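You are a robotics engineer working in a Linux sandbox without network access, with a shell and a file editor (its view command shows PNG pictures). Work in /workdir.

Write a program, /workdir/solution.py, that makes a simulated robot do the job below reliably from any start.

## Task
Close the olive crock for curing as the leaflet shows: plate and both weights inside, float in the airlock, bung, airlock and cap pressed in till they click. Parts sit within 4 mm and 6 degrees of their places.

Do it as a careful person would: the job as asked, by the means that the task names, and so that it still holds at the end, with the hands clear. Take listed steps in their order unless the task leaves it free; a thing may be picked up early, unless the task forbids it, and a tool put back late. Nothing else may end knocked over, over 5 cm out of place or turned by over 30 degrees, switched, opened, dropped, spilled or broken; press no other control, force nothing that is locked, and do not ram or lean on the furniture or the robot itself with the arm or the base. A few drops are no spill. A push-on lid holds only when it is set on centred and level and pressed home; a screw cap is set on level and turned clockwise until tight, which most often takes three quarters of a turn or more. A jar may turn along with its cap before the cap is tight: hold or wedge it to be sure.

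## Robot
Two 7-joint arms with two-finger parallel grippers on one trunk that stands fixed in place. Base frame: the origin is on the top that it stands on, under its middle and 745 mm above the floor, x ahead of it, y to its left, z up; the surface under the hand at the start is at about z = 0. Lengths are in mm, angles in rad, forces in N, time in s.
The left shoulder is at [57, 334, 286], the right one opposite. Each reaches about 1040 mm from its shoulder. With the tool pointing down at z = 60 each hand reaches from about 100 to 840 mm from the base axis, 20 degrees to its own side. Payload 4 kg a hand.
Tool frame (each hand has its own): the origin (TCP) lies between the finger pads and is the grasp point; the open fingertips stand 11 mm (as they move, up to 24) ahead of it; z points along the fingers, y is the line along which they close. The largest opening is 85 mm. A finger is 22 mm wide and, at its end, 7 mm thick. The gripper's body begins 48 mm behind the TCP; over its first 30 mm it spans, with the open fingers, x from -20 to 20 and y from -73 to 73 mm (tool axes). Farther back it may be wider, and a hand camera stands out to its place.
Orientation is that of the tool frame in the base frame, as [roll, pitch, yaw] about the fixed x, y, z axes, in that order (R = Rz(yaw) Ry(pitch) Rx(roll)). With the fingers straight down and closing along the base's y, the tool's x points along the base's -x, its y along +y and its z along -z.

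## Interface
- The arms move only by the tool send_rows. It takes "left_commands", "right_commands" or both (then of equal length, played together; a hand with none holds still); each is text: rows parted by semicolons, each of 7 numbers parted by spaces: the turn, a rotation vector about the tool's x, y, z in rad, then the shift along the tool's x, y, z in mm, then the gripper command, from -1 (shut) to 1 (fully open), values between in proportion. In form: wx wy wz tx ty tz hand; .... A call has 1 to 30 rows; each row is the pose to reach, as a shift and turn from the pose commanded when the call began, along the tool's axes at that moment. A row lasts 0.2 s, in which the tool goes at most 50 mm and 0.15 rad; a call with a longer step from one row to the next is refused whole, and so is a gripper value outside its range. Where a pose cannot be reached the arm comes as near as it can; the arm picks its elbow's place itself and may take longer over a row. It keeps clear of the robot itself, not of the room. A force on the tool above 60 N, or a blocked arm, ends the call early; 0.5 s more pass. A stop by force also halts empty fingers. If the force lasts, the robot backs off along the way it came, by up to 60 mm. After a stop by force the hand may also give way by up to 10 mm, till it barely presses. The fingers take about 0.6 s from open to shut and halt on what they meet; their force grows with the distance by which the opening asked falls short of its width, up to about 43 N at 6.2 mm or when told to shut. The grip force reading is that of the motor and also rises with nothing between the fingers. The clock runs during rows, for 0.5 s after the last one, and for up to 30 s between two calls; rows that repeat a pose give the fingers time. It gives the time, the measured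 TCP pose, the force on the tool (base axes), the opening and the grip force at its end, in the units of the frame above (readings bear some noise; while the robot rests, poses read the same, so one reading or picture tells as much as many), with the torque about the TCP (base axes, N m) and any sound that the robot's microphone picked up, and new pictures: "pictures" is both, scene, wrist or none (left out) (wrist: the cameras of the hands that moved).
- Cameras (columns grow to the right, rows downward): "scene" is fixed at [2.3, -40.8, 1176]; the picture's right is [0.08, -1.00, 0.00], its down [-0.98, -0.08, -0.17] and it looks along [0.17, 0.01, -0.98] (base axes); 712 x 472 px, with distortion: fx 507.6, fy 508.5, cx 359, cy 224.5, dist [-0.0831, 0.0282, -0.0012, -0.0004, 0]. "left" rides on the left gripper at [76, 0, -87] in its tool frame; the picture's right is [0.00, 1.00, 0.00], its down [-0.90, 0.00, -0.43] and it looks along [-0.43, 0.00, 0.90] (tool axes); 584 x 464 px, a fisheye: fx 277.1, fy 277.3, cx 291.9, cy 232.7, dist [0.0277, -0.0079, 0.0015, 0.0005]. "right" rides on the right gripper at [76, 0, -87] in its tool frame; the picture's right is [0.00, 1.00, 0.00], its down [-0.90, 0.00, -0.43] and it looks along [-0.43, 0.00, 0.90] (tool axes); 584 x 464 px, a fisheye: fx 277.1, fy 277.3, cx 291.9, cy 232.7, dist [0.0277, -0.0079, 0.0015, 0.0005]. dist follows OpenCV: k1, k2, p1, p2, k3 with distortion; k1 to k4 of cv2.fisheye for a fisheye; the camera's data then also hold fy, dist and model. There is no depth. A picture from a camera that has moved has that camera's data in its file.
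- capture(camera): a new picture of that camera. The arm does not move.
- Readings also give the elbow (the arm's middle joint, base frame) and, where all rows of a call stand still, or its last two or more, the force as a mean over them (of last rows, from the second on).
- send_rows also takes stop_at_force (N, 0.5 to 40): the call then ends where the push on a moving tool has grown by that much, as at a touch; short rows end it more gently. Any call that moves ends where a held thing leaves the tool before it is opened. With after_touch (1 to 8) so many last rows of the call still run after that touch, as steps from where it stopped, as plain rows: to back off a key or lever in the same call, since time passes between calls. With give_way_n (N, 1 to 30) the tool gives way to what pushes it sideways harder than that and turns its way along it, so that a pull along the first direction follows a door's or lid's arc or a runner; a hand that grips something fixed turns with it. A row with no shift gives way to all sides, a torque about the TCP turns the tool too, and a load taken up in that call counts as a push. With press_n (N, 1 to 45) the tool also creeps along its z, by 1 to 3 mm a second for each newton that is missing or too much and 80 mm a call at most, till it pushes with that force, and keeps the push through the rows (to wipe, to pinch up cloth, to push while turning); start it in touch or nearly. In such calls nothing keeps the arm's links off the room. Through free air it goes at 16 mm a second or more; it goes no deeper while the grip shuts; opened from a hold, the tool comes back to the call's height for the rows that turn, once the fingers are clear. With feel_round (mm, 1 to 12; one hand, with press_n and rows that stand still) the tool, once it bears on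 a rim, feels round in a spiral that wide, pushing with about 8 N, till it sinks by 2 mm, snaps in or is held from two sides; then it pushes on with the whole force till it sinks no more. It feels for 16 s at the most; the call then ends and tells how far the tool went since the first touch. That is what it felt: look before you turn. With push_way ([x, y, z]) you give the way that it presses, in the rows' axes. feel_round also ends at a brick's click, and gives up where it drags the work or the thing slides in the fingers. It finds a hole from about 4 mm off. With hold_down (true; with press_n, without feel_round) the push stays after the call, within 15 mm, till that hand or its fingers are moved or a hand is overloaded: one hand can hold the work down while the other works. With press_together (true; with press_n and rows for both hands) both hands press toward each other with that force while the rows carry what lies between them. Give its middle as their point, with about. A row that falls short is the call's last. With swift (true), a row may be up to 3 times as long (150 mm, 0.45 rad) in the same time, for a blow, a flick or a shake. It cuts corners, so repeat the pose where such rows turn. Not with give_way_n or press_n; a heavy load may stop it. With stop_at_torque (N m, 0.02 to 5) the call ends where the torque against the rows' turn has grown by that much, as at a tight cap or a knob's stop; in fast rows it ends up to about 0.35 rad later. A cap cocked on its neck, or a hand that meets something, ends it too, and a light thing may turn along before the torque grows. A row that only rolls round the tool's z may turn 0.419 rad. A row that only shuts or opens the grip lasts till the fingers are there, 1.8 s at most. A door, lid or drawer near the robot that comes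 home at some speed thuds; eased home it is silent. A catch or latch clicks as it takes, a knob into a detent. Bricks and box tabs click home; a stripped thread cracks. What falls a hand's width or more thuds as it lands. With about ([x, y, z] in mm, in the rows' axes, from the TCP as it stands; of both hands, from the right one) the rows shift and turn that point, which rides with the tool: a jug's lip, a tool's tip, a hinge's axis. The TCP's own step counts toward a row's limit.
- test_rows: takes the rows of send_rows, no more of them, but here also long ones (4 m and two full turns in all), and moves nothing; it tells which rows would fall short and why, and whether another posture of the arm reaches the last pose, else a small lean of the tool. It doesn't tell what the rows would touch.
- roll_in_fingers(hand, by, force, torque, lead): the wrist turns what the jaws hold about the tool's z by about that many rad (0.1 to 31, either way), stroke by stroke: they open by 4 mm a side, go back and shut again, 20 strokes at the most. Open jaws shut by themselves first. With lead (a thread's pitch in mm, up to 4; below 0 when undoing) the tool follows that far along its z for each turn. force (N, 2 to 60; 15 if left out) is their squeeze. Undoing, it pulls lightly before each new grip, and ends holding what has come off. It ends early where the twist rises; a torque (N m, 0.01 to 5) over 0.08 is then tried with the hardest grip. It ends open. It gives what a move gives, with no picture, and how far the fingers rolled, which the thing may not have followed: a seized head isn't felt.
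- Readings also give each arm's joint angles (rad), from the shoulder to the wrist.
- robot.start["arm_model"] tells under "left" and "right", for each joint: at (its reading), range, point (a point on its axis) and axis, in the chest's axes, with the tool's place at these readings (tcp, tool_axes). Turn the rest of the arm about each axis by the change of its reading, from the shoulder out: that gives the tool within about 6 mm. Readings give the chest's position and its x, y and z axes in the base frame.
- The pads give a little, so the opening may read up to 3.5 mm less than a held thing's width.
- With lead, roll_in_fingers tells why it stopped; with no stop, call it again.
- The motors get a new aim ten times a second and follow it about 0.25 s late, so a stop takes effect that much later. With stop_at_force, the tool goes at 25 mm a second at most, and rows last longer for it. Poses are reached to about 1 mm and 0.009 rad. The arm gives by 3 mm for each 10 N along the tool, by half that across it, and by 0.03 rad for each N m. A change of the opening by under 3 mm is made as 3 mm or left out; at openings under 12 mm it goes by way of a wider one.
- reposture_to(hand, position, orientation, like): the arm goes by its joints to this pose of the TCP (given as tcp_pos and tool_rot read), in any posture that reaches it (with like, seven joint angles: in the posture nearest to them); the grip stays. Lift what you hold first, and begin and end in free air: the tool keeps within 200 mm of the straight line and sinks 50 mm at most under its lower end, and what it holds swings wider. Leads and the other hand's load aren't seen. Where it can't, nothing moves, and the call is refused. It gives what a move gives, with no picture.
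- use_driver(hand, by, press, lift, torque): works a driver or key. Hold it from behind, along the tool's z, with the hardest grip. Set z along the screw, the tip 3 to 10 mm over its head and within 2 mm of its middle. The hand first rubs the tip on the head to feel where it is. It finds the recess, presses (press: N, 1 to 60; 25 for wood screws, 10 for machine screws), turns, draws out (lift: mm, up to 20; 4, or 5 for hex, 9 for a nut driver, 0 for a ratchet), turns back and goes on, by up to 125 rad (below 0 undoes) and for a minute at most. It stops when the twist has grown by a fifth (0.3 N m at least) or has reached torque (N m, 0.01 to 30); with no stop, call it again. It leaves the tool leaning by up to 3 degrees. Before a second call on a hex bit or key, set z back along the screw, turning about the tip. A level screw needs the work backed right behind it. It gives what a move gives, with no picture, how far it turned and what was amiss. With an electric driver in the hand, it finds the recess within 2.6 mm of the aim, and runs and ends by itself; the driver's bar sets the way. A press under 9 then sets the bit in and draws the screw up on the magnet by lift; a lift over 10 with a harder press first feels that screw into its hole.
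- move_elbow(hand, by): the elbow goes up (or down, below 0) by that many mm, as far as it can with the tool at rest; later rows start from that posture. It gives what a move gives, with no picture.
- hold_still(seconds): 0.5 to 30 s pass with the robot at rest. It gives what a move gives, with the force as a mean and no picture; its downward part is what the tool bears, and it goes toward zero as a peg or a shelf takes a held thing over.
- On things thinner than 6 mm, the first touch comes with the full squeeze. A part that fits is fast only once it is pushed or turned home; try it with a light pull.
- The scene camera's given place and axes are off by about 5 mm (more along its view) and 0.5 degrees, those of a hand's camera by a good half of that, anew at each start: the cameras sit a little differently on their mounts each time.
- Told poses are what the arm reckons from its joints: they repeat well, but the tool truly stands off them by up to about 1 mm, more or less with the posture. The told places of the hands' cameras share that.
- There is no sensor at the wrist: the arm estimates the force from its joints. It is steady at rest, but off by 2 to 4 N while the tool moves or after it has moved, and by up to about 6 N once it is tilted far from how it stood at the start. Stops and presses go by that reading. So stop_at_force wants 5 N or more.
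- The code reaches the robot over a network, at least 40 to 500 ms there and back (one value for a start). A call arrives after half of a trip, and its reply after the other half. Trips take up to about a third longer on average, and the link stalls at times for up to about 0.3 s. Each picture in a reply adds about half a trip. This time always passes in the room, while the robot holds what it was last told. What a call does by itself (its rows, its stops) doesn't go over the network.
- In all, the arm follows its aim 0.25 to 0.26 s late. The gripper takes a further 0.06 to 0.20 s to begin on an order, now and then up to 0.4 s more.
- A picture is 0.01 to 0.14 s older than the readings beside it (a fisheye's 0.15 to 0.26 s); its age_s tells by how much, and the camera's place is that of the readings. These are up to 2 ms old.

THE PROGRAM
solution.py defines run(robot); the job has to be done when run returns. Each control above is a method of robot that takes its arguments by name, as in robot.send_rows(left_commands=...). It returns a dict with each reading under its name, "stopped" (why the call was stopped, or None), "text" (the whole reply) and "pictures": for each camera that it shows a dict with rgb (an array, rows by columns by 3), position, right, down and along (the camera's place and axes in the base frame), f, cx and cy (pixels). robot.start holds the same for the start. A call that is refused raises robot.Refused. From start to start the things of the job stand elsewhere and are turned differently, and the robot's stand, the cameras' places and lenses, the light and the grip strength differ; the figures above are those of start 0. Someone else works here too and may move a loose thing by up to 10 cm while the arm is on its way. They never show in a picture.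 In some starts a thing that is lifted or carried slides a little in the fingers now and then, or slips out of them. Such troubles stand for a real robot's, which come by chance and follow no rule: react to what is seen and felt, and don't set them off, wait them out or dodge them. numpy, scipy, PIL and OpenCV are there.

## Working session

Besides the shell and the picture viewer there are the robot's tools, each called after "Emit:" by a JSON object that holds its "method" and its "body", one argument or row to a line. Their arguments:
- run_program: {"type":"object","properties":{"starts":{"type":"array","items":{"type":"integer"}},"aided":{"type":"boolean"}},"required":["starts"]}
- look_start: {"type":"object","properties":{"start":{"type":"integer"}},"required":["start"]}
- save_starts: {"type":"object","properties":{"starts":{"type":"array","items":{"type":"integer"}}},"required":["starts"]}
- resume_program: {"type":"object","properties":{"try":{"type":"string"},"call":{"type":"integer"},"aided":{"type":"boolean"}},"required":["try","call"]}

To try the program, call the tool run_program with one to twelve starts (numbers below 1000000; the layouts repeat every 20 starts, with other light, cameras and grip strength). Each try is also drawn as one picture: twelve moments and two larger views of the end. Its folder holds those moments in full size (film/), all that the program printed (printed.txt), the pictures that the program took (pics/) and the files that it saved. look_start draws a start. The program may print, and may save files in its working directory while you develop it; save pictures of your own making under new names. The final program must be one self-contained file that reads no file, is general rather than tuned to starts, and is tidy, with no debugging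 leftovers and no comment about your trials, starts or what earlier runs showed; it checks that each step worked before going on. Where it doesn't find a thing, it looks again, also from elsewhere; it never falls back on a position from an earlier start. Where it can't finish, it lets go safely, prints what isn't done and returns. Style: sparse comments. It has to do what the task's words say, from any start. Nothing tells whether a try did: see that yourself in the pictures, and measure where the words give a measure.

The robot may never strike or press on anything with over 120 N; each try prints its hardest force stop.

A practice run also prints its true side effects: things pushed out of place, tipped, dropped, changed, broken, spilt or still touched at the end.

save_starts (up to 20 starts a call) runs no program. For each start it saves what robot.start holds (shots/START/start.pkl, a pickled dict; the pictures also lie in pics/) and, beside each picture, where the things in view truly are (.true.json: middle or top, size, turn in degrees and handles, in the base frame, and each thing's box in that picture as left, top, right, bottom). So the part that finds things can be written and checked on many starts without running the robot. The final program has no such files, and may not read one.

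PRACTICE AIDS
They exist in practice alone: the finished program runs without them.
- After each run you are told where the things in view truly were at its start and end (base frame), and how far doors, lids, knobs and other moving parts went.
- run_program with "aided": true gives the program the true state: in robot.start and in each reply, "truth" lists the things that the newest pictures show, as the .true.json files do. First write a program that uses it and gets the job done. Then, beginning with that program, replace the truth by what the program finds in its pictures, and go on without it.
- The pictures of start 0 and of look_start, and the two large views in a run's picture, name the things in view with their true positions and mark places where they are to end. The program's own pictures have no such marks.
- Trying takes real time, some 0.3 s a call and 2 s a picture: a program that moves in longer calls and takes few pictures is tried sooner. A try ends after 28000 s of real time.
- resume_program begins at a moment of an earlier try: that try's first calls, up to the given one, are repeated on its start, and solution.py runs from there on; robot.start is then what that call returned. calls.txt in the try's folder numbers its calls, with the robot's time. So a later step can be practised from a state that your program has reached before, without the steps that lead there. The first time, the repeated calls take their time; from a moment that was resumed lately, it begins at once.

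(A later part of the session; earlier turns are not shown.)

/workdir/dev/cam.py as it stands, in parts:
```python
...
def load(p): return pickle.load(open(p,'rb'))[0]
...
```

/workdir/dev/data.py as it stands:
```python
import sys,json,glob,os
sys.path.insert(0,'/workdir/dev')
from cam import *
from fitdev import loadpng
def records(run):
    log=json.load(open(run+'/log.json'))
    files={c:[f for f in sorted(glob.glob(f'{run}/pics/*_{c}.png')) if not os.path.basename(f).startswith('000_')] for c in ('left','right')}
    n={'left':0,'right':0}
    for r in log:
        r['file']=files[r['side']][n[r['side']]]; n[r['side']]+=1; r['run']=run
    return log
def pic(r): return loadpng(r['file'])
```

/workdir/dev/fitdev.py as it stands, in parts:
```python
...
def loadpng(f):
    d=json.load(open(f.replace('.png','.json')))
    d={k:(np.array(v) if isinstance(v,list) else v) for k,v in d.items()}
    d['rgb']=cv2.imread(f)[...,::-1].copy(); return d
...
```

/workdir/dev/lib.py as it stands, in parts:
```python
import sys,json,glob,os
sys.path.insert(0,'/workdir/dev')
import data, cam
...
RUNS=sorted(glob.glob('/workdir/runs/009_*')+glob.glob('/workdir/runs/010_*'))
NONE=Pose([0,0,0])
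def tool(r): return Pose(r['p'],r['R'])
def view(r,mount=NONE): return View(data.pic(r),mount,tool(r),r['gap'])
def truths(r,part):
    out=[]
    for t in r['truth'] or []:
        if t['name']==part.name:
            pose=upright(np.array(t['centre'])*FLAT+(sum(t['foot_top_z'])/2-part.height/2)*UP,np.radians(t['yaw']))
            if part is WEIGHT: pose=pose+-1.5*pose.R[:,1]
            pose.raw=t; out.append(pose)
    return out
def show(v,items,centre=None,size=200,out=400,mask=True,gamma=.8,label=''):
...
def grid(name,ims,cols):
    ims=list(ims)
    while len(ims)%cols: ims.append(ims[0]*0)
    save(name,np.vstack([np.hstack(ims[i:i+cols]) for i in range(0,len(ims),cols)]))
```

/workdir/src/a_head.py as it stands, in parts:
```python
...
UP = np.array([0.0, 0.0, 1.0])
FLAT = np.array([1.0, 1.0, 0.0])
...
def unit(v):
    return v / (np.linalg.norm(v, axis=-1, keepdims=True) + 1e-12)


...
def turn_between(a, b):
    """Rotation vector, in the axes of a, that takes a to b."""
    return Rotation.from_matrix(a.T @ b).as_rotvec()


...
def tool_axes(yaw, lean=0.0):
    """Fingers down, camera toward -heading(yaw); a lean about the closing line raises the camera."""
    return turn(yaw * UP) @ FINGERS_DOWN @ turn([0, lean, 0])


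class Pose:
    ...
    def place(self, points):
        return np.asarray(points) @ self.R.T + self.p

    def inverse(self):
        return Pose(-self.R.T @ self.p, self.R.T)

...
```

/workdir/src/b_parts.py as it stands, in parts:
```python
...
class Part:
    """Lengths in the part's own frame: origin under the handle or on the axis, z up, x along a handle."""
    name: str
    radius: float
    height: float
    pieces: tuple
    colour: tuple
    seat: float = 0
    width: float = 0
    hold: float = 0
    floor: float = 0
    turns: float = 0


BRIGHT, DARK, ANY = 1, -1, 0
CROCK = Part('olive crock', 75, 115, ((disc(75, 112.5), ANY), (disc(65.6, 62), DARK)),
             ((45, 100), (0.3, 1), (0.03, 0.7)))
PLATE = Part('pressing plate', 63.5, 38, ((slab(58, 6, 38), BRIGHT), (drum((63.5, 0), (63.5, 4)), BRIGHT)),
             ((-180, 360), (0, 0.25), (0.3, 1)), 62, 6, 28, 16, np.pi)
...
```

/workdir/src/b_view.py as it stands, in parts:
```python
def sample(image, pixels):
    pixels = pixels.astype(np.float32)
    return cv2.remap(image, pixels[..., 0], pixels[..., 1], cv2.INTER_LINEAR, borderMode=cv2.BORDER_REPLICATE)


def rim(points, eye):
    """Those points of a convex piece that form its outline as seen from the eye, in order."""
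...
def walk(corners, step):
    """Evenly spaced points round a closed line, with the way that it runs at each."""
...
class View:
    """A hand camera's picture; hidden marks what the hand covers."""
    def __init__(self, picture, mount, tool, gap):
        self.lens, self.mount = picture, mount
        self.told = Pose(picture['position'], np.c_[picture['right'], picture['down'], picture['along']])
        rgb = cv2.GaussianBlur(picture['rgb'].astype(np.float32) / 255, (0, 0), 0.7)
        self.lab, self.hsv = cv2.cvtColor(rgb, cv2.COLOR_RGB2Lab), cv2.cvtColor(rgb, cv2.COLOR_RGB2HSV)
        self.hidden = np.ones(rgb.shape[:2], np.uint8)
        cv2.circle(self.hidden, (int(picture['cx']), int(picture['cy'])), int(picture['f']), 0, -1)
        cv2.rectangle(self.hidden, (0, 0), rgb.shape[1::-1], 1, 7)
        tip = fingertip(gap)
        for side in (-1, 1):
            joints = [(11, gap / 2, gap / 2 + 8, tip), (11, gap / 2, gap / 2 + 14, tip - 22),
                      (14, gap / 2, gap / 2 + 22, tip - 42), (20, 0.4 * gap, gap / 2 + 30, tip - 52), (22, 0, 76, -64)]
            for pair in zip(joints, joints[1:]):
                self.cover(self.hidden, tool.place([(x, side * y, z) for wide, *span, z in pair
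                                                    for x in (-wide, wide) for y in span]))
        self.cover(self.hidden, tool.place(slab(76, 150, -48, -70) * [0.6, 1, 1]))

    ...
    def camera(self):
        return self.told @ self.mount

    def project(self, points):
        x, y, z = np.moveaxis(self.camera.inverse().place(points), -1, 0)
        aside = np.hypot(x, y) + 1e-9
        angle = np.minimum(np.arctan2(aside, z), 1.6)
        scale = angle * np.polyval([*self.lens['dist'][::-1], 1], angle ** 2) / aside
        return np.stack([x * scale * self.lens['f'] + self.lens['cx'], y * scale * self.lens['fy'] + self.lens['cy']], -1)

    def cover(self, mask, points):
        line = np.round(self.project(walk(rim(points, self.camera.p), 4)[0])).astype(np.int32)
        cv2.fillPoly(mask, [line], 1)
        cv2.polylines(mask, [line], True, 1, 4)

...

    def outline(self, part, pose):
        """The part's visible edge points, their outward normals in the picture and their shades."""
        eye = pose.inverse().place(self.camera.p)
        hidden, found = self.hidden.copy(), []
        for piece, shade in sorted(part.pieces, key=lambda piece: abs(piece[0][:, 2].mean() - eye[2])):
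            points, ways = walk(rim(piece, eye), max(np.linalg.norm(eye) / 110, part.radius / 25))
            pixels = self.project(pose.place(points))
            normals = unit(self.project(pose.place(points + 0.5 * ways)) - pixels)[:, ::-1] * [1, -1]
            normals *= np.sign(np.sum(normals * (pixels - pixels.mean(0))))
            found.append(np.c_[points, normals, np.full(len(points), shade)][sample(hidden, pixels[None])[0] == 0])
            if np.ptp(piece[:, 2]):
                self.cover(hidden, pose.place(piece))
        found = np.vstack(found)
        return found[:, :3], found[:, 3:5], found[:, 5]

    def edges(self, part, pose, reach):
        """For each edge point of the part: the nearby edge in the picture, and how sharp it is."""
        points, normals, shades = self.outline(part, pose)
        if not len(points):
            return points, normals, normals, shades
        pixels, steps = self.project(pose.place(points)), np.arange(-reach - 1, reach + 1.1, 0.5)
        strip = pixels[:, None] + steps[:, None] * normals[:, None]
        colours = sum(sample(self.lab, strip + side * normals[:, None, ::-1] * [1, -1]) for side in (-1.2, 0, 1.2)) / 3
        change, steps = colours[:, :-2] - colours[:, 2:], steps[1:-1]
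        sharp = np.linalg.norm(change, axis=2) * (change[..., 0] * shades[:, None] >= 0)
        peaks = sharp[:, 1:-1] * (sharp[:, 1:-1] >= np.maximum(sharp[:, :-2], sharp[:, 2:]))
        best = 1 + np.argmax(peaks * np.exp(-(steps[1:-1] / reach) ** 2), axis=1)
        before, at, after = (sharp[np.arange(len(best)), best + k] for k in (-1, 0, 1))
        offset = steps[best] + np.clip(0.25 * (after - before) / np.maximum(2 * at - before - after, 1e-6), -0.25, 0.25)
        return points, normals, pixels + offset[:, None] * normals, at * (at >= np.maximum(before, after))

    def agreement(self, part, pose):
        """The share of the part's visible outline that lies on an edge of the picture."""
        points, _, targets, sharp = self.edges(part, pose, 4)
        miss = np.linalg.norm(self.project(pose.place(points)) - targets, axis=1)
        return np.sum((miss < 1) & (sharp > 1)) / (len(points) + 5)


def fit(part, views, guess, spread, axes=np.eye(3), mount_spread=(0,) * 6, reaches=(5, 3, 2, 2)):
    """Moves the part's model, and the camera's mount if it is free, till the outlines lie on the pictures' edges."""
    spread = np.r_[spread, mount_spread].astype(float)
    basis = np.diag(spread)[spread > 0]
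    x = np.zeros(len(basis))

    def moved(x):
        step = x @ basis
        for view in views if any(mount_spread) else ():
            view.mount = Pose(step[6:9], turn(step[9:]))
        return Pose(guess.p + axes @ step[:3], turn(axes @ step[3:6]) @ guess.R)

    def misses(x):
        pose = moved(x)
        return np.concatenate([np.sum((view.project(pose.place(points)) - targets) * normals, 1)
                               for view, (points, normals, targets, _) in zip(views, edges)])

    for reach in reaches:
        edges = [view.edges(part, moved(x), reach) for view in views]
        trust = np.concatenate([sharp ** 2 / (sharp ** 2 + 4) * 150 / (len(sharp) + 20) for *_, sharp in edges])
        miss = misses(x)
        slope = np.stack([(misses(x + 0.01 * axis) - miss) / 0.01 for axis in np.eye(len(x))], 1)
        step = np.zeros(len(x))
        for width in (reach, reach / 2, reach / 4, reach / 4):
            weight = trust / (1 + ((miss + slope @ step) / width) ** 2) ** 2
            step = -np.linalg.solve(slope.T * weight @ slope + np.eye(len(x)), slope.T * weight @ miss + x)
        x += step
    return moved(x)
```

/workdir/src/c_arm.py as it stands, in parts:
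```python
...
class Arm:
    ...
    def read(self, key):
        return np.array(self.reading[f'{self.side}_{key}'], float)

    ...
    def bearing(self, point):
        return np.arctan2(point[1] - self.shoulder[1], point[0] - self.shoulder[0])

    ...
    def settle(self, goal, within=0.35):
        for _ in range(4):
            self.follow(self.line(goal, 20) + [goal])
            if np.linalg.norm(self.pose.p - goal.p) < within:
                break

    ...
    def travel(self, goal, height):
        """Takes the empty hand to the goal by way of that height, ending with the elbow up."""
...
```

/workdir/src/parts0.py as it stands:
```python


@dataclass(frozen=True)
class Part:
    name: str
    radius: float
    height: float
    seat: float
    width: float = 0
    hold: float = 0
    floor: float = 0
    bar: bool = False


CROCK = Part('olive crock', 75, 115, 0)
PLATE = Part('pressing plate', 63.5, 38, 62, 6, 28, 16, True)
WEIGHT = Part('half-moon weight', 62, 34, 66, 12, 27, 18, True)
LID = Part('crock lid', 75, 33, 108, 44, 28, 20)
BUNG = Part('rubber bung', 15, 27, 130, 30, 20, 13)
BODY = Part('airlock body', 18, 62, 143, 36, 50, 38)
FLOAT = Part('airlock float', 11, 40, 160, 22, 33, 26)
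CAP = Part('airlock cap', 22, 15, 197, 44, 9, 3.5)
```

View /workdir/view/m.png

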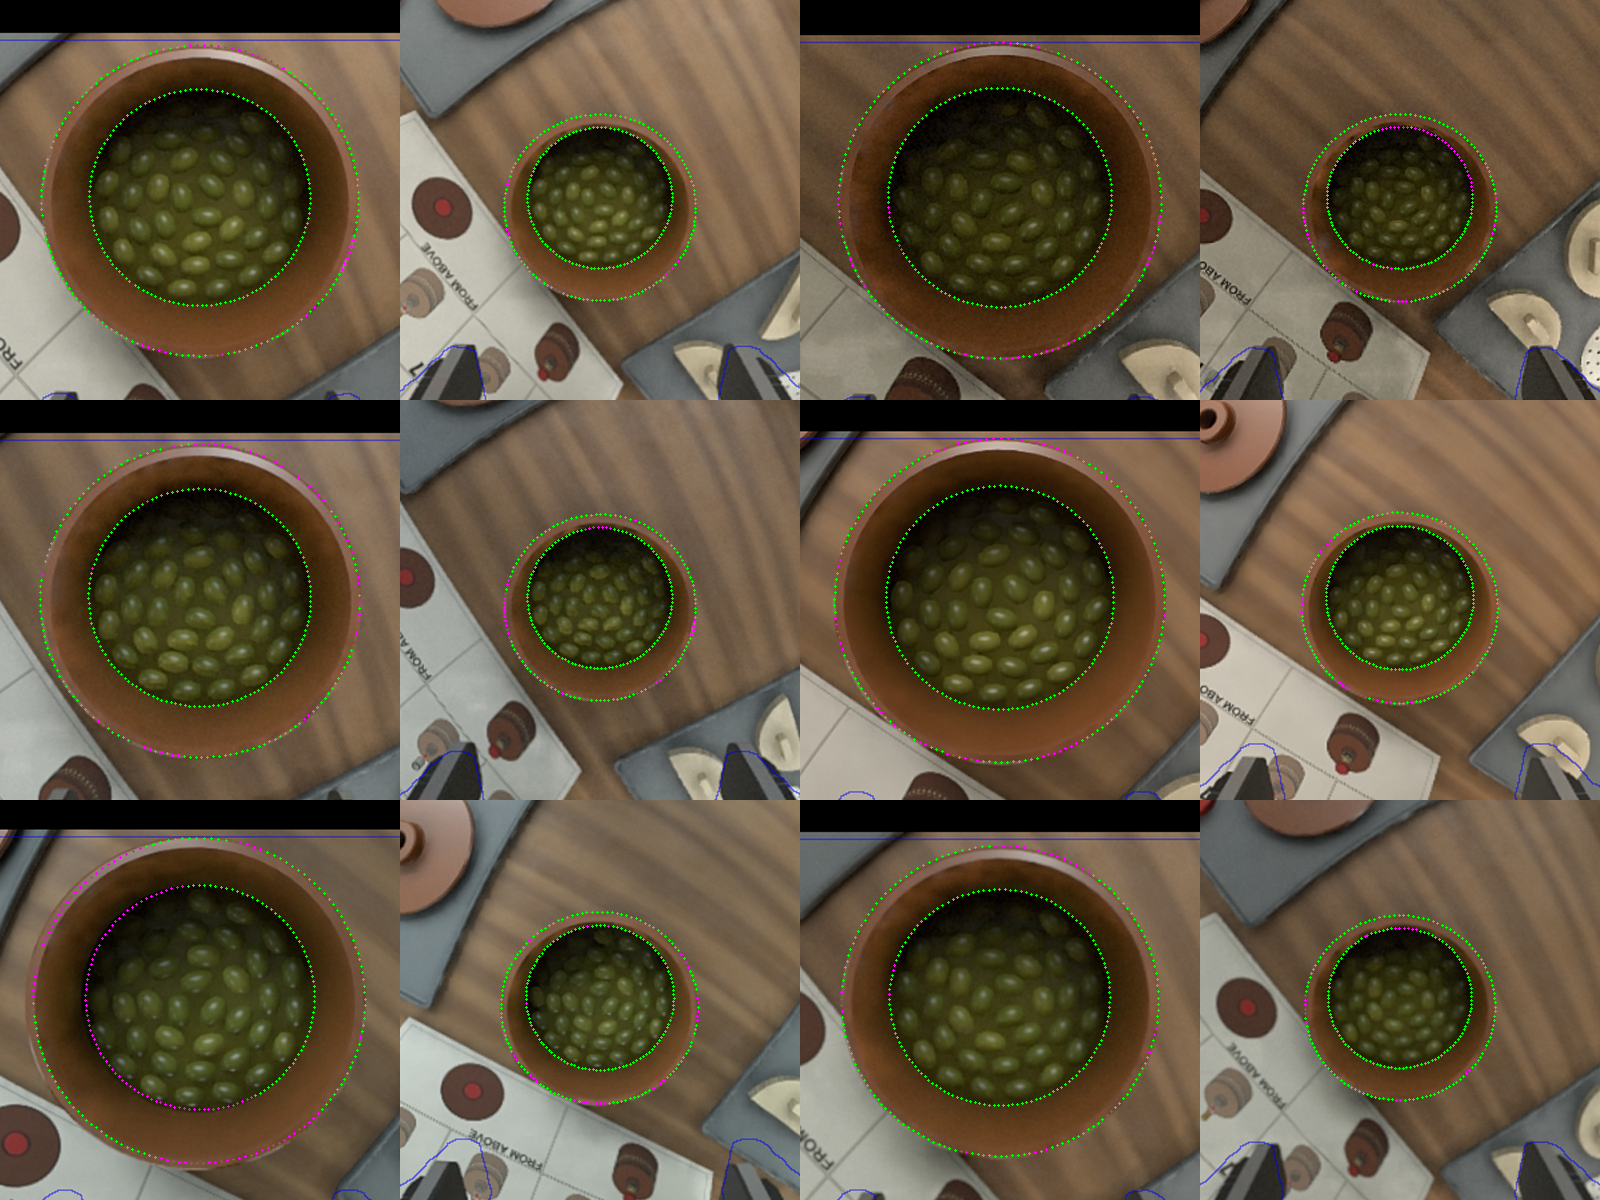

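```bash
cd /workdir; cat > /tmp/c1.py <<'E'
import sys; sys.path.insert(0,'/workdir/dev')
from lib import *
for run in RUNS:
    log=data.records(run); out=[]
    for r in log:
        p=json.load(open(r['file'].replace('.png','.json')))
        c=tool(r).place([76,0,-87]); d=np.array(p['position'])-c
        out.append((r['tag'],r['side'],tool(r).R.T@d))
    for side in ('left','right'):
        o=[x for x in out if x[1]==side]; med=np.median([x[2] for x in o],0)
        print(run[-8:],side,med.round(2),[(t[:12],round(float(np.linalg.norm(d-med)),1)) for t,s,d in o if np.linalg.norm(d-med)>.45][:9])
E
python3 /tmp/c1.py
```

```text
9_start0 left [ 0.24 -0.15  0.71] [('calib', 0.7), ('calib', 0.5), ('above pressi', 0.8), ('lifted press', 0.5), ('placed half-', 0.7), ('above half-m', 0.8), ('lifted half-', 0.6)]
9_start0 right [ 0.53  0.16 -0.06] [('survey', 0.9), ('survey', 0.8), ('calib', 0.6), ('calib', 0.8), ('calib', 0.5), ('calib', 0.8), ('above crock ', 1.0), ('at crock lid', 0.6), ('lifted crock', 0.8)]
9_start2 left [0.47 0.08 0.7 ] [('calib', 0.7), ('calib', 0.5), ('at pressing ', 0.5), ('placed press', 0.7), ('lifted half-', 0.6), ('sight half-m', 0.5), ('over half-mo', 0.9), ('placed half-', 0.8), ('above half-m', 0.5)]
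9_start2 right [ 0.41 -0.04 -0.05] [('survey', 0.5), ('calib', 0.6), ('calib', 0.9), ('lifted crock', 0.6), ('sight crock ', 0.5), ('over crock l', 0.6), ('placed crock', 0.5), ('above rubber', 0.5), ('at rubber bu', 0.5)]
0_start1 left [ 1.92 -0.16  1.42] [('survey', 0.6), ('calib', 0.6), ('above pressi', 0.5), ('lifted press', 0.5), ('trouble', 0.7)]
0_start1 right [ 0.6  -0.55  0.1 ] []
_start10 left [0.31 0.01 0.7 ] [('calib', 0.8), ('calib', 0.5), ('above half-m', 0.6), ('sight half-m', 0.6)]
_start10 right [ 0.23  0.11 -0.05] [('calib', 0.6), ('calib', 0.5), ('above crock ', 0.5), ('sight crock ', 0.6), ('over crock l', 0.6), ('placed crock', 0.7), ('above rubber', 0.5), ('placed rubbe', 0.6), ('above airloc', 0.7)]
_start13 left [0.46 0.06 0.82] [('calib', 0.5), ('calib', 0.6), ('calib', 0.6), ('above pressi', 1.2), ('lifted press', 0.5), ('above half-m', 0.8), ('over half-mo', 0.6), ('placed half-', 0.8), ('above half-m', 0.6)]
_start13 right [ 0.31 -0.12 -0.06] [('survey', 0.5), ('survey', 0.6), ('calib', 0.7), ('calib', 0.5), ('calib', 0.9), ('above crock ', 0.5), ('sight crock ', 0.8), ('over crock l', 0.7), ('placed crock', 0.7)]
0_start3 left [ 0.43 -0.13  0.64] [('calib', 0.7), ('calib', 0.8), ('above pressi', 0.8), ('lifted press', 0.5), ('trouble', 0.5), ('trouble', 0.5)]
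0_start3 right [ 0.26  0.44 -0.08] []
0_start4 left [0.33 0.15 0.71] [('calib', 0.5), ('calib', 0.7), ('calib', 0.6), ('calib', 0.5), ('lifted half-', 0.6), ('lifted half-', 0.6), ('placed half-', 1.0)]
0_start4 right [ 0.37 -0.31 -0.15] [('survey', 0.6), ('calib', 0.5), ('calib', 1.1), ('calib', 1.2), ('sight crock ', 0.5), ('placed crock', 0.7), ('sight rubber', 0.5), ('over rubber ', 0.5), ('placed rubbe', 0.8)]
0_start5 left [0.2  0.03 0.75] [('survey', 0.5), ('calib', 0.7), ('calib', 0.5), ('placed press', 1.2), ('at half-moon', 0.6), ('lifted half-', 0.5), ('above half-m', 0.5), ('at half-moon', 0.5), ('over half-mo', 0.5)]
0_start5 right [ 0.1   0.23 -0.08] [('survey', 0.5), ('calib', 0.9), ('calib', 0.7), ('lifted crock', 0.8), ('above rubber', 0.9), ('at rubber bu', 0.7), ('above rubber', 0.7), ('above rubber', 0.6), ('above airloc', 0.5)]
0_start6 left [ 0.25 -0.1   0.7 ] [('above pressi', 0.7), ('placed press', 0.5), ('placed half-', 0.6), ('lifted half-', 0.8), ('over half-mo', 0.5)]
0_start6 right [ 0.21  0.3  -0.07] [('survey', 0.8), ('survey', 0.6), ('calib', 0.5), ('calib', 0.8), ('calib', 0.8), ('above crock ', 0.6), ('above rubber', 1.0), ('at rubber bu', 0.6), ('lifted rubbe', 0.7)]
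0_start7 left [ 0.18 -0.04  0.6 ] [('above pressi', 0.6), ('sight pressi', 0.5), ('lifted half-', 0.6), ('sight half-m', 0.7)]
0_start7 right [ 0.33  0.09 -0.  ] [('calib', 0.7), ('calib', 0.6), ('calib', 0.5), ('at crock lid', 0.7), ('lifted crock', 0.8), ('over crock l', 0.5), ('placed crock', 0.7), ('above rubber', 0.8), ('above rubber', 0.6)]
0_start8 left [0.31 0.06 0.61] [('calib', 0.6), ('calib', 0.5), ('calib', 0.9), ('lifted press', 0.5), ('placed press', 0.5), ('above half-m', 0.7), ('at half-moon', 0.7), ('lifted half-', 1.0), ('placed half-', 0.6)]
0_start8 right [ 0.13 -0.04 -0.03] [('survey', 0.6), ('calib', 0.9), ('calib', 0.5), ('above crock ', 0.8), ('at crock lid', 0.8), ('lifted crock', 0.7), ('sight crock ', 0.8), ('over crock l', 0.7), ('placed crock', 0.7)]
0_start9 left [ 0.41 -0.03  0.73] [('calib', 1.2), ('lifted press', 0.5), ('placed press', 0.5), ('at half-moon', 0.5), ('over half-mo', 0.5), ('placed half-', 0.6), ('above half-m', 0.5)]
0_start9 right [2.01 0.06 0.84] [('survey', 0.5), ('calib', 0.8), ('calib', 0.7), ('above crock ', 0.6), ('sight crock ', 0.5), ('over crock l', 0.5), ('placed crock', 0.6), ('at rubber bu', 0.5), ('sight rubber', 0.6)]
```

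```bash
cd /workdir; cat > /tmp/exp.py <<'E'

def run(robot):
    arm = Arm(robot, 'left')
    crock = np.array([t for t in robot.start['truth'] if t['name'] == 'olive crock'][0]['centre']) * FLAT
    def tell(tag, r):
        pic = r['pictures'].get('left') if r.get('pictures') else None
        print(f"{r['clock']:.2f}", tag, r.get('left_tcp_pos'), r.get('left_tool_rot'), pic and (pic['position'].tolist(), pic['age_s']))
    for k, (twist, height, shift) in enumerate(((1.57, 190, 0), (1.57, 300, 50), (4.71, 300, 0))):
        R = tool_axes(arm.bearing(crock) + twist)
        goal = Pose(crock + height * UP - (62 - shift) * R[:, 0], R)
        arm.travel(goal, 250) if k != 1 else arm.settle(goal)
        print('goal', goal.p.round(1)); tell('move', arm.reading)
        for _ in range(3):
            tell('capture', robot.capture(camera='left'))
        for _ in range(2):
            arm.reading = robot.hold_still(seconds=0.5); tell('still', arm.reading)
        tell('capture', robot.capture(camera='left'))
    print(arm.reading['text'])
E
cp solution.py /tmp/sol_truth.py; cat src/a_head.py src/parts0.py src/c_arm.py /tmp/exp.py > solution.py
```

```text
(no output)
```

Emit:
{"method": "run_program", "body": {
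  "starts": [13],
  "aided": true
}}

```text
start 13: the program crashed; ended at 5 s after 3 calls; force stops 0; side effects: none; picture: runs/011_start13/film.png
truly, at the start (base frame, mm): olive crock middle [341.0, -147.0, 58.0], turned -88.0 degrees; pressing plate middle [271.0, 270.0, 24.0], turned -63.0 degrees; half-moon weight middle [222.0, 128.0, 22.0], turned -93.0 degrees; half-moon weight middle [330.0, 122.0, 22.0], turned 87.0 degrees; crock lid middle [295.0, -403.0, 22.0], turned -90.0 degrees; airlock float middle [293.0, -553.0, 25.0], turned -90.0 degrees; rubber bung middle [222.0, -540.0, 19.0], turned 21.0 degrees; airlock body middle [390.0, -558.0, 38.0], turned -90.0 degrees; airlock cap middle [405.0, -470.0, 13.0], turned -90.0 degrees; olive crock leaflet middle [564.0, -115.0, 133.0], turned -90.0 degrees; airlock tray middle [305.0, -458.0, 11.0], turned -90.0 degrees
truly, at the end (base frame, mm): olive crock middle [341.0, -147.0, 58.0], turned -88.0 degrees; pressing plate middle [271.0, 270.0, 24.0], turned -63.0 degrees; half-moon weight middle [222.0, 128.0, 22.0], turned -93.0 degrees; half-moon weight middle [330.0, 122.0, 22.0], turned 87.0 degrees; crock lid middle [295.0, -403.0, 22.0], turned -90.0 degrees; airlock float middle [293.0, -553.0, 25.0], turned -90.0 degrees; rubber bung middle [222.0, -540.0, 19.0], turned 21.0 degrees; airlock body middle [390.0, -558.0, 38.0], turned -90.0 degrees; airlock cap middle [405.0, -470.0, 13.0], turned -90.0 degrees; olive crock leaflet middle [564.0, -115.0, 133.0], turned -90.0 degrees; airlock tray middle [305.0, -458.0, 11.0], turned -90.0 degrees; weights tray middle [287.0, 197.0, 6.0], turned -93.0 degrees
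goal [ 394.4 -115.6  190. ]
4.40 move [395.1, -115.8, 190.5] [3.141, 0.002, -2.609] None
Traceback (most recent call last):
  File "solution.py", line 248, in run
    tell('capture', robot.capture(camera='left'))
    ~~~~^^^^^^^^^^^^^^^^^^^^^^^^^^^^^^^^^^^^^^^^^
  File "solution.py", line 241, in tell
    print(f"{r['clock']:.2f}", tag, r.get('left_tcp_pos'), r.get('left_tool_rot'), pic and (pic['position'].tolist(), pic['age_s']))
             ~^^^^^^^^^
KeyError: 'clock'
```

```bash
cd /workdir; sed -i "s/f\"{r\['clock'\]:.2f}\"/r.get('clock')/" /tmp/exp.py; cat src/a_head.py src/parts0.py src/c_arm.py /tmp/exp.py > solution.py
```

```text
(no output)
```

Emit:
{"method": "run_program", "body": {
  "starts": [13],
  "aided": true
}}

```text
start 13: the program ran to its end; ended at 29 s after 26 calls; force stops 0; side effects: none; picture: runs/012_start13/film.png
truly, at the start (base frame, mm): olive crock middle [341.0, -147.0, 58.0], turned -88.0 degrees; pressing plate middle [271.0, 270.0, 24.0], turned -63.0 degrees; half-moon weight middle [222.0, 128.0, 22.0], turned -93.0 degrees; half-moon weight middle [330.0, 122.0, 22.0], turned 87.0 degrees; crock lid middle [295.0, -403.0, 22.0], turned -90.0 degrees; airlock float middle [293.0, -553.0, 25.0], turned -90.0 degrees; rubber bung middle [222.0, -540.0, 19.0], turned 21.0 degrees; airlock body middle [390.0, -558.0, 38.0], turned -90.0 degrees; airlock cap middle [405.0, -470.0, 13.0], turned -90.0 degrees; olive crock leaflet middle [564.0, -115.0, 133.0], turned -90.0 degrees; airlock tray middle [305.0, -458.0, 11.0], turned -90.0 degrees
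truly, at the end (base frame, mm): olive crock middle [341.0, -147.0, 58.0], turned -88.0 degrees; pressing plate middle [271.0, 270.0, 24.0], turned -63.0 degrees; half-moon weight middle [222.0, 128.0, 22.0], turned -93.0 degrees; half-moon weight middle [330.0, 122.0, 22.0], turned 87.0 degrees; crock lid middle [295.0, -403.0, 22.0], turned -90.0 degrees; airlock float middle [293.0, -553.0, 25.0], turned -90.0 degrees; rubber bung middle [222.0, -540.0, 19.0], turned 21.0 degrees; airlock body middle [390.0, -558.0, 38.0], turned -90.0 degrees; airlock cap middle [405.0, -470.0, 13.0], turned -90.0 degrees; olive crock leaflet middle [564.0, -115.0, 133.0], turned -90.0 degrees; airlock tray middle [305.0, -458.0, 11.0], turned -90.0 degrees
goal [ 394.4 -115.6  190. ]
4.4 move [395.2, -115.9, 190.4] [3.141, 0.002, -2.609] None
None capture None None ([329.0, -154.7, 276.6], 0.225)
None capture None None ([328.9, -154.7, 276.6], 0.222)
None capture None None ([328.8, -154.7, 276.5], 0.228)
5.9 still [394.9, -115.8, 190.4] [3.141, 0.002, -2.609] None
6.9 still [394.9, -115.8, 190.4] [3.141, 0.002, -2.609] None
None capture None None ([328.7, -154.7, 276.6], 0.225)
goal [ 351.3 -140.9  300. ]
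12.2 move [351.7, -140.7, 300.5] [3.141, 0.002, -2.609] None
None capture None None ([286.0, -179.7, 386.8], 0.206)
None capture None None ([286.0, -179.7, 386.8], 0.222)
None capture None None ([286.0, -179.7, 386.8], 0.219)
13.7 still [351.7, -140.6, 300.4] [3.141, 0.002, -2.609] None
14.8 still [351.7, -140.6, 300.4] [3.141, 0.002, -2.609] None
None capture None None ([286.0, -179.7, 386.7], 0.202)
goal [ 287.5 -178.3  300. ]
25.9 move [286.9, -177.8, 299.2] [3.141, -0.002, 0.534] None
None capture None None ([352.4, -139.1, 385.8], 0.221)
None capture None None ([352.5, -139.1, 385.9], 0.217)
None capture None None ([352.5, -139.1, 386.0], 0.214)
27.4 still [287.1, -177.8, 299.3] [3.14, -0.002, 0.534] None
28.5 still [287.1, -177.8, 299.3] [3.14, -0.002, 0.534] None
None capture None None ([352.6, -139.1, 385.8], 0.203)
clock: 28.5
left_tcp_pos: [287.1, -177.8, 299.3]
left_tool_rot: [3.14, -0.002, 0.534]
left_contact_force: [0.0, 0.4, -0.9]
left_mean force: [-0.1, 0.48, -0.78]
left_moment: [-0.04, -0.14, 0.06]
left_finger_gap: 85.3
left_grasp_force: 0.0
left_joint angles: [1.161, 0.613, 0.024, 1.023, -0.012, 1.504, -1.676]
left_elbow: [161.9, 110.1, 630.0]
right_tcp_pos: [359.4, -513.5, 362.6]
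right_tool_rot: [-3.141, 0.0, 3.14]
right_contact_force: [-0.3, 0.0, 0.0]
right_mean force: [-0.24, 0.01, 0.0]
right_moment: [-0.01, -0.05, 0.03]
right_finger_gap: 85.3
right_grasp_force: 0.0
right_joint angles: [-0.084, 0.089, 0.525, 1.597, -0.045, 1.47, -2.532]
right_elbow: [100.1, -340.0, 705.0]
chest position: [-0.1, 0.1, 285.9]
chest axes: [[1.0, 0.0, 0.0], [0.0, 1.0, 0.0], [0.0, 0.0, 1.0]]
```

```bash
cd /workdir; cat > /tmp/c2.py <<'E'
import sys; sys.path.insert(0,'/workdir/dev')
from lib import *
from fitdev import loadpng
fs=[f for f in sorted(glob.glob('runs/012_start13/pics/*_left.png')) if '/000_' not in f]
g=Pose([341,-147,0])
def V(p):
    cam=Pose(p['position'],np.c_[p['right'],p['down'],p['along']])
    t=cam@Pose([76,0,-87],np.c_[[0,1,0],[-.903,0,-.429],[-.429,0,.903]]).inverse()
    return View(p,NONE,t,85)
for f in fs:
    p=loadpng(f); v=V(p)
    q=fit(CROCK,[v],g,(8,8,8,0,0,0),reaches=(14,10,8,5,3,2,2))
    print(f[-12:],p['position'],np.round(p['right'],4),(q.p-g.p).round(2),round(v.agreement(CROCK,q),2))
for run in ('runs/010_start13','runs/010_start6'):
  for r in data.records(run):
    if r['tag']=='calib' and r['side']=='left':
        v=view(r); g=truths(r,CROCK)[0]
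        q=fit(CROCK,[v],g,(8,8,8,0,0,0),reaches=(14,10,8,5,3,2,2))
        print(run,v.told.p,(q.p-g.p).round(2),round(v.agreement(CROCK,q),2))
E
python3 /tmp/c2.py
```

```text
003_left.png [ 329.  -154.7  276.6] [-0.5081  0.8613  0.0011] [ 5.52 -1.88  1.79] 0.4
004_left.png [ 328.9 -154.7  276.6] [-0.5079  0.8613  0.0012] [ 4.91 -1.45 -0.01] 0.4
005_left.png [ 328.8 -154.7  276.5] [-0.5078  0.8614  0.0012] [ 4.94 -1.56 -0.07] 0.4
009_left.png [ 328.7 -154.7  276.6] [-0.5077  0.8615  0.0011] [ 4.98 -1.5   0.02] 0.42
015_left.png [ 286.  -179.7  386.8] [-5.073e-01  8.618e-01  7.000e-04] [ 8.95 -0.48 -5.27] 0.41
016_left.png [ 286.  -179.7  386.8] [-5.073e-01  8.618e-01  7.000e-04] [ 9.   -0.49 -5.54] 0.41
017_left.png [ 286.  -179.7  386.8] [-5.073e-01  8.618e-01  7.000e-04] [ 9.07 -0.49 -5.36] 0.41
020_left.png [ 286.  -179.7  386.7] [-5.073e-01  8.618e-01  8.000e-04] [ 9.   -0.46 -5.19] 0.41
024_left.png [ 352.4 -139.1  385.8] [ 5.099e-01 -8.603e-01  3.000e-04] [-1.27  4.21 -3.63] 0.54
025_left.png [ 352.5 -139.1  385.9] [ 5.099e-01 -8.603e-01  5.000e-04] [-1.24  4.29 -3.88] 0.54
026_left.png [ 352.5 -139.1  386. ] [ 5.099e-01 -8.603e-01  6.000e-04] [-1.32  4.38 -3.94] 0.54
029_left.png [ 352.6 -139.1  385.8] [ 5.098e-01 -8.603e-01  4.000e-04] [-1.14  4.25 -4.07] 0.56
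runs/010_start13 [ 328.1 -153.9  276.6] [ 5.33 -2.01  1.52] 0.39
runs/010_start13 [ 285.8 -179.3  386.7] [ 8.41  0.49 -6.11] 0.45
runs/010_start13 [ 353.2 -139.   386.2] [-1.44  4.12 -3.89] 0.52
runs/010_start13 [ 387.7 -120.   276. ] [-1.95  3.76  3.4 ] 0.47
runs/010_start6 [396.1 -82.4 276.4] [-1.35 -1.44 -3.77] 0.37
runs/010_start6 [ 356.4 -114.4  387.1] [ -0.11   1.14 -10.24] 0.45
runs/010_start6 [417.1 -63.5 386.2] [ 6.65  3.66 -8.54] 0.51
runs/010_start6 [447.1 -37.8 276.3] [ 4.04  3.44 -1.69] 0.46
```

```bash
cd /workdir; cat > /tmp/c2.py <<'E'
import sys; sys.path.insert(0,'/workdir/dev')
from lib import *
ims=[]
for run in ('runs/010_start13','runs/010_start6'):
  for r in data.records(run):
    if r['tag']=='calib' and r['side']=='left':
        v=view(r); g=truths(r,CROCK)[0]
        best=max(((v.agreement(CROCK,q),q) for q in (fit(CROCK,[v],g+[dx,dy,dz],(8,8,8,0,0,0)) for dx in (-5,0,5) for dy in (-5,0,5) for dz in (-6,0,6))),key=lambda t:t[0])
        print(run,v.told.p,(best[1].p-g.p).round(2),round(best[0],2))
        ims.append(show(v,[(CROCK,best[1])],size=300 if v.told.p[2]<300 else 190))
grid('m',ims,4)
E
python3 /tmp/c2.py
```

```text
runs/010_start13 [ 328.1 -153.9  276.6] [ 3.04 -4.6   7.88] 0.85
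runs/010_start13 [ 285.8 -179.3  386.7] [ 3.12 -3.8   5.18] 0.89
runs/010_start13 [ 353.2 -139.   386.2] [-3.28  2.38  8.12] 0.84
runs/010_start13 [ 387.7 -120.   276. ] [-2.06  2.84  8.11] 0.82
runs/010_start6 [396.1 -82.4 276.4] [-4.34 -3.26  2.57] 0.88
runs/010_start6 [ 356.4 -114.4  387.1] [-5.38 -3.39  2.1 ] 0.96
runs/010_start6 [417.1 -63.5 386.2] [4.35 2.12 3.49] 0.79
runs/010_start6 [447.1 -37.8 276.3] [4.31 2.44 3.4 ] 0.69
```

View /workdir/view/m.png

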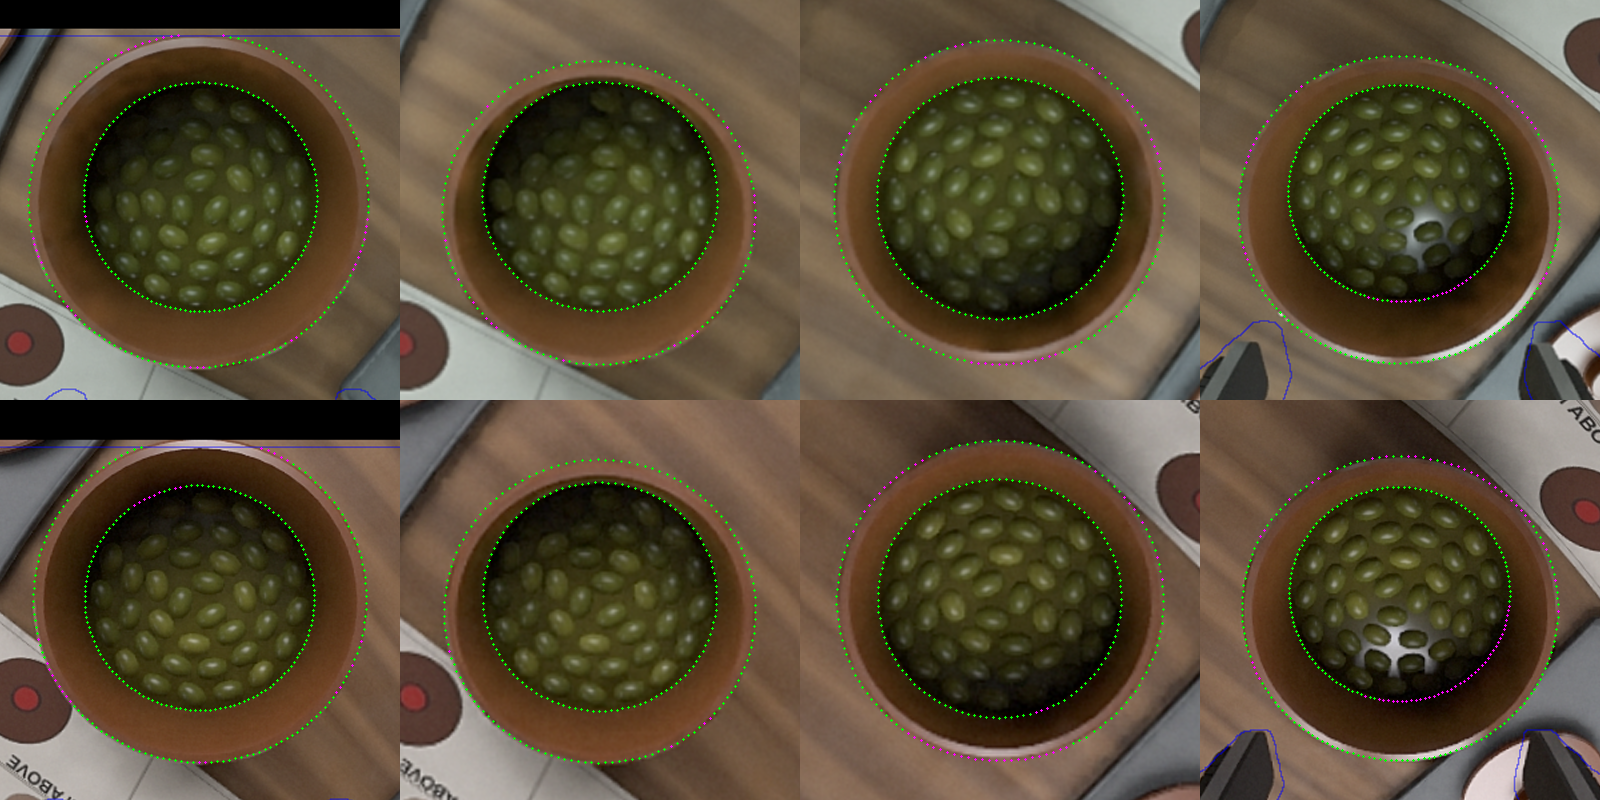

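```bash
cd /workdir; cat > src/b_find.py <<'E'


def vote(view, part, poses, centre, reach):
    """Slides each pose's outline over the level square round the centre; gives the best places with their scores."""
    eye = view.camera.p
    outlines = [pose.place(view.outline(part, pose)[0]) for pose in poses]
    if not min(map(len, outlines)):
        return []
    level = np.median(outlines[0][:, 2])
    flat = lambda points: (eye + (points - eye) * ((level - eye[2]) / (points[:, 2] - eye[2]))[:, None])[:, :2]
    cell = max(np.linalg.norm(eye - poses[0].p) / 330, (reach + part.radius) / 260)
    size = int(max(np.abs(flat(points) - pose.p[:2]).max() for points, pose in zip(outlines, poses)) / cell) + 3
    steps = cell * np.arange(-int(reach / cell) - size, int(reach / cell) + size + 1)
    ground = np.stack([*np.meshgrid(centre[0] + steps, centre[1] + steps), np.full((len(steps),) * 2, level)], -1)
    pixels = view.project(ground)
    seen = sample(view.hidden, pixels) == 0
    dx, dy = (cv2.Sobel(sample(view.lab, pixels), cv2.CV_32F, k, 1 - k, scale=1 / 8) for k in (1, 0))
    grain = ((dx + 1j * dy) ** 2).sum(2) / ((dx ** 2 + dy ** 2).sum(2) + 3) * seen
    tinted = (part.tinted(sample(view.hsv, pixels)) & seen).astype(np.float32)
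    slide = lambda image, kernel: cv2.filter2D(np.float32(image), -1, np.float32(kernel))[size:-size, size:-size]
    scores = []
    for pose in poses:
        points, ways = view.outline(part, pose, True)
        spots = flat(pose.place(points))
        ways = unit(flat(pose.place(points + ways)) - spots)
        spots = np.round((spots - pose.p[:2]) / cell).astype(np.int32) + size
        edge, face = np.zeros((2 * size + 1,) * 2, complex), np.zeros((2 * size + 1,) * 2, np.uint8)
        np.add.at(edge, (spots[:, 1], spots[:, 0]), -(ways @ [1, 1j]) ** 2 / len(spots))
        cv2.fillConvexPoly(face, cv2.convexHull(spots), 1)
        scores.append((slide(grain.real, edge.real) + slide(grain.imag, edge.imag))
                      * np.clip(slide(tinted, face / face.sum()) / 0.4, 0, 1))
    best, which = np.max(scores, 0), np.argmax(scores, 0)
    peaks = np.argwhere((best == cv2.dilate(best, np.ones((size | 1,) * 2))) & (best > 0.12))
    found = [(best[i, j], Pose([*ground[i + size, j + size, :2], poses[which[i, j]].p[2]], poses[which[i, j]].R))
             for i, j in peaks]
    return sorted(found, key=lambda item: -item[0])
E
python3 - <<'E'
import re
s=open('/workdir/src/b_view.py').read()
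old=s[s.index('    def outline(self'):s.index('    def edges(self')]
new='''    def outline(self, part, pose, masked=True):
        """The part's visible edge points, the ways that its edges run there, and their shades."""
        eye = pose.inverse().place(self.camera.p)
        hidden, found = self.hidden * masked, []
        for piece, shade in sorted(part.pieces, key=lambda piece: abs(piece[0][:, 2].mean() - eye[2])):
            points, ways = walk(rim(piece, eye), max(np.linalg.norm(eye) / 130, part.radius / 30))
            free = sample(hidden, self.project(pose.place(points))[None])[0] == 0
            found.append(np.c_[points, ways, np.full(len(points), shade)][free])
            if np.ptp(piece[:, 2]):
                self.cover(hidden, pose.place(piece))
        found = np.vstack(found)
        return found[:, :3], found[:, 3:6], found[:, 6]

'''
s=s.replace(old,new)
s=s.replace('''        points, normals, shades = self.outline(part, pose)
        if not len(points):
            return points, normals, normals, shades
        pixels, steps = self.project(pose.place(points)), np.arange(-reach - 1, reach + 1.1, 0.5)
''','''        points, ways, shades = self.outline(part, pose)
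        pixels, steps = self.project(pose.place(points)), np.arange(-reach - 1, reach + 1.1, 0.5)
        normals = unit(self.project(pose.place(points + 0.5 * ways)) - pixels)[:, ::-1] * [1, -1]
        if not len(points):
            return points, normals, pixels, shades
''')
s=s.replace("reaches=(5, 3, 2, 2)):","reaches=(5, 3, 2, 2), seeds=None):")
s=s.replace('''        edges = [view.edges(part, moved(x), reach) for view in views]
''','''        edges = [view.edges(part, pose, reach) for view, pose in zip(views, seeds or [moved(x)] * len(views))]
        seeds = None
''')
s=s.replace("for width in (reach, reach / 2, reach / 4, reach / 4):","for width in (10 * reach, reach, reach / 2, reach / 4, reach / 4):")
open('/workdir/src/b_view.py','w').write(s)
s=open('/workdir/src/b_parts.py').read()
s=s.replace('''    turns: float = 0
''','''    turns: float = 0

    def tinted(self, hsv):
        low, high = np.array(self.colour, np.float32).T
        hsv = np.where(hsv > [330, 2, 2], hsv - 360, hsv)
        return np.all((low <= hsv) & (hsv <= high), -1)
''')
open('/workdir/src/b_parts.py','w').write(s)
s=open('/workdir/src/b_find.py').read()
s=s.replace('''    outlines = [pose.place(view.outline(part, pose)[0]) for pose in poses]
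    if not min(map(len, outlines)):
        return []
    level = np.median(outlines[0][:, 2])
''','''    outlines = [view.outline(part, pose, False)[:2] for pose in poses]
    level = np.median(poses[0].place(outlines[0][0])[:, 2])
''')
s=s.replace("np.abs(flat(points) - pose.p[:2]).max() for points, pose in zip(outlines, poses))","np.abs(flat(pose.place(o[0])) - pose.p[:2]).max() for o, pose in zip(outlines, poses))")
s=s.replace('''    for pose in poses:
        points, ways = view.outline(part, pose, True)
''','''    for (points, ways), pose in zip(outlines, poses):
''')
open('/workdir/src/b_find.py','w').write(s)
E
cat > /tmp/c2.py <<'E'
import sys; sys.path.insert(0,'/workdir/dev')
from lib import *
import time
r=data.records(RUNS[0])[2]; v=view(r); g=truths(r,CROCK)[0]
pts,n,t,sh=v.edges(CROCK,g,3); px=v.project(g.place(pts)); print('outward',np.mean(np.sum(n*(px-px.mean(0)),1)>0))
for run in RUNS:
    log=data.records(run)
    rs=[r for r in log if r['tag']=='calib' and r['side']=='left']
    vs=[view(r) for r in rs]; g=truths(rs[0],CROCK)[0]; t=time.time(); seeds=[]
    for v in vs:
        c=vote(v,CROCK,[g+dz*UP for dz in (-8,-4,0,4,8)],g.p,20)
        seeds.append(fit(CROCK,[v],c[0][1],(3,3,3,0,0,0)))
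    q=fit(CROCK,vs,g,(5,5,0,0,0,0),mount_spread=(3,3,4,.006,.006,.006),reaches=(3,4,3,2,2),seeds=seeds)
    m=vs[0].mount
    print(run[-8:],(q.p-g.p).round(1),m.p.round(2),np.degrees(turn_between(np.eye(3),m.R)).round(2),np.round([v.agreement(CROCK,q) for v in vs],2),round(time.time()-t,2))
E
python3 /tmp/c2.py
```

```text
outward 1.0
9_start0 [-0.5 -0.2  0. ] [-0.8   3.39 -5.03] [-0.16  0.32  0.23] [0.84 0.95 0.77 0.77] 0.37
9_start2 [-0.1 -0.4  0. ] [-0.72  2.15 -2.43] [-0.32 -0.08  0.18] [0.8  0.76 0.75 0.66] 0.36
0_start1 [ 0.8 -0.6  0. ] [-2.32  5.9  -3.38] [0.04 0.3  0.14] [0.83 0.85 0.7  0.54] 0.37
_start10 [-0.8 -0.3  0. ] [ 0.41 -0.25  2.56] [ 0.05 -0.01  0.04] [0.81 0.85 0.85 0.44] 0.33
_start13 [ 0.2 -0.8  0. ] [ 5.23 -2.81  7.01] [ 0.27 -0.26  0.2 ] [0.87 0.77 0.82 0.66] 0.33
0_start3 [0.1 0.5 0. ] [-1.83  2.13 -5.7 ] [-0.16  0.01  0.11] [0.87 0.9  0.77 0.77] 0.32
0_start4 [0.  0.4 0. ] [ 0.09 -2.5  -0.48] [-0.16  0.34  0.22] [0.85 0.83 0.74 0.76] 0.32
0_start5 [-0.4 -0.9  0. ] [-1.19 -0.51  1.41] [ 0.08 -0.14  0.8 ] [0.81 0.92 0.67 0.73] 0.32
0_start6 [-0.3 -0.5  0. ] [0.33 2.2  4.4 ] [-0.3  -0.28  0.03] [0.89 0.96 0.78 0.75] 0.32
0_start7 [0.1 0.2 0. ] [ 0.34 -2.71 -2.61] [-0.27 -0.11  0.3 ] [0.8  0.83 0.59 0.75] 0.32
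0_start8 [-0.7 -0.3  0. ] [-0.87  1.31 -0.65] [ 0.01  0.02 -0.14] [0.85 0.86 0.77 0.8 ] 0.33
0_start9 [ 0.5 -0.3  0. ] [0.19 0.51 4.84] [ 0.12  0.37 -0.03] [0.75 0.78 0.76 0.77] 0.33
```

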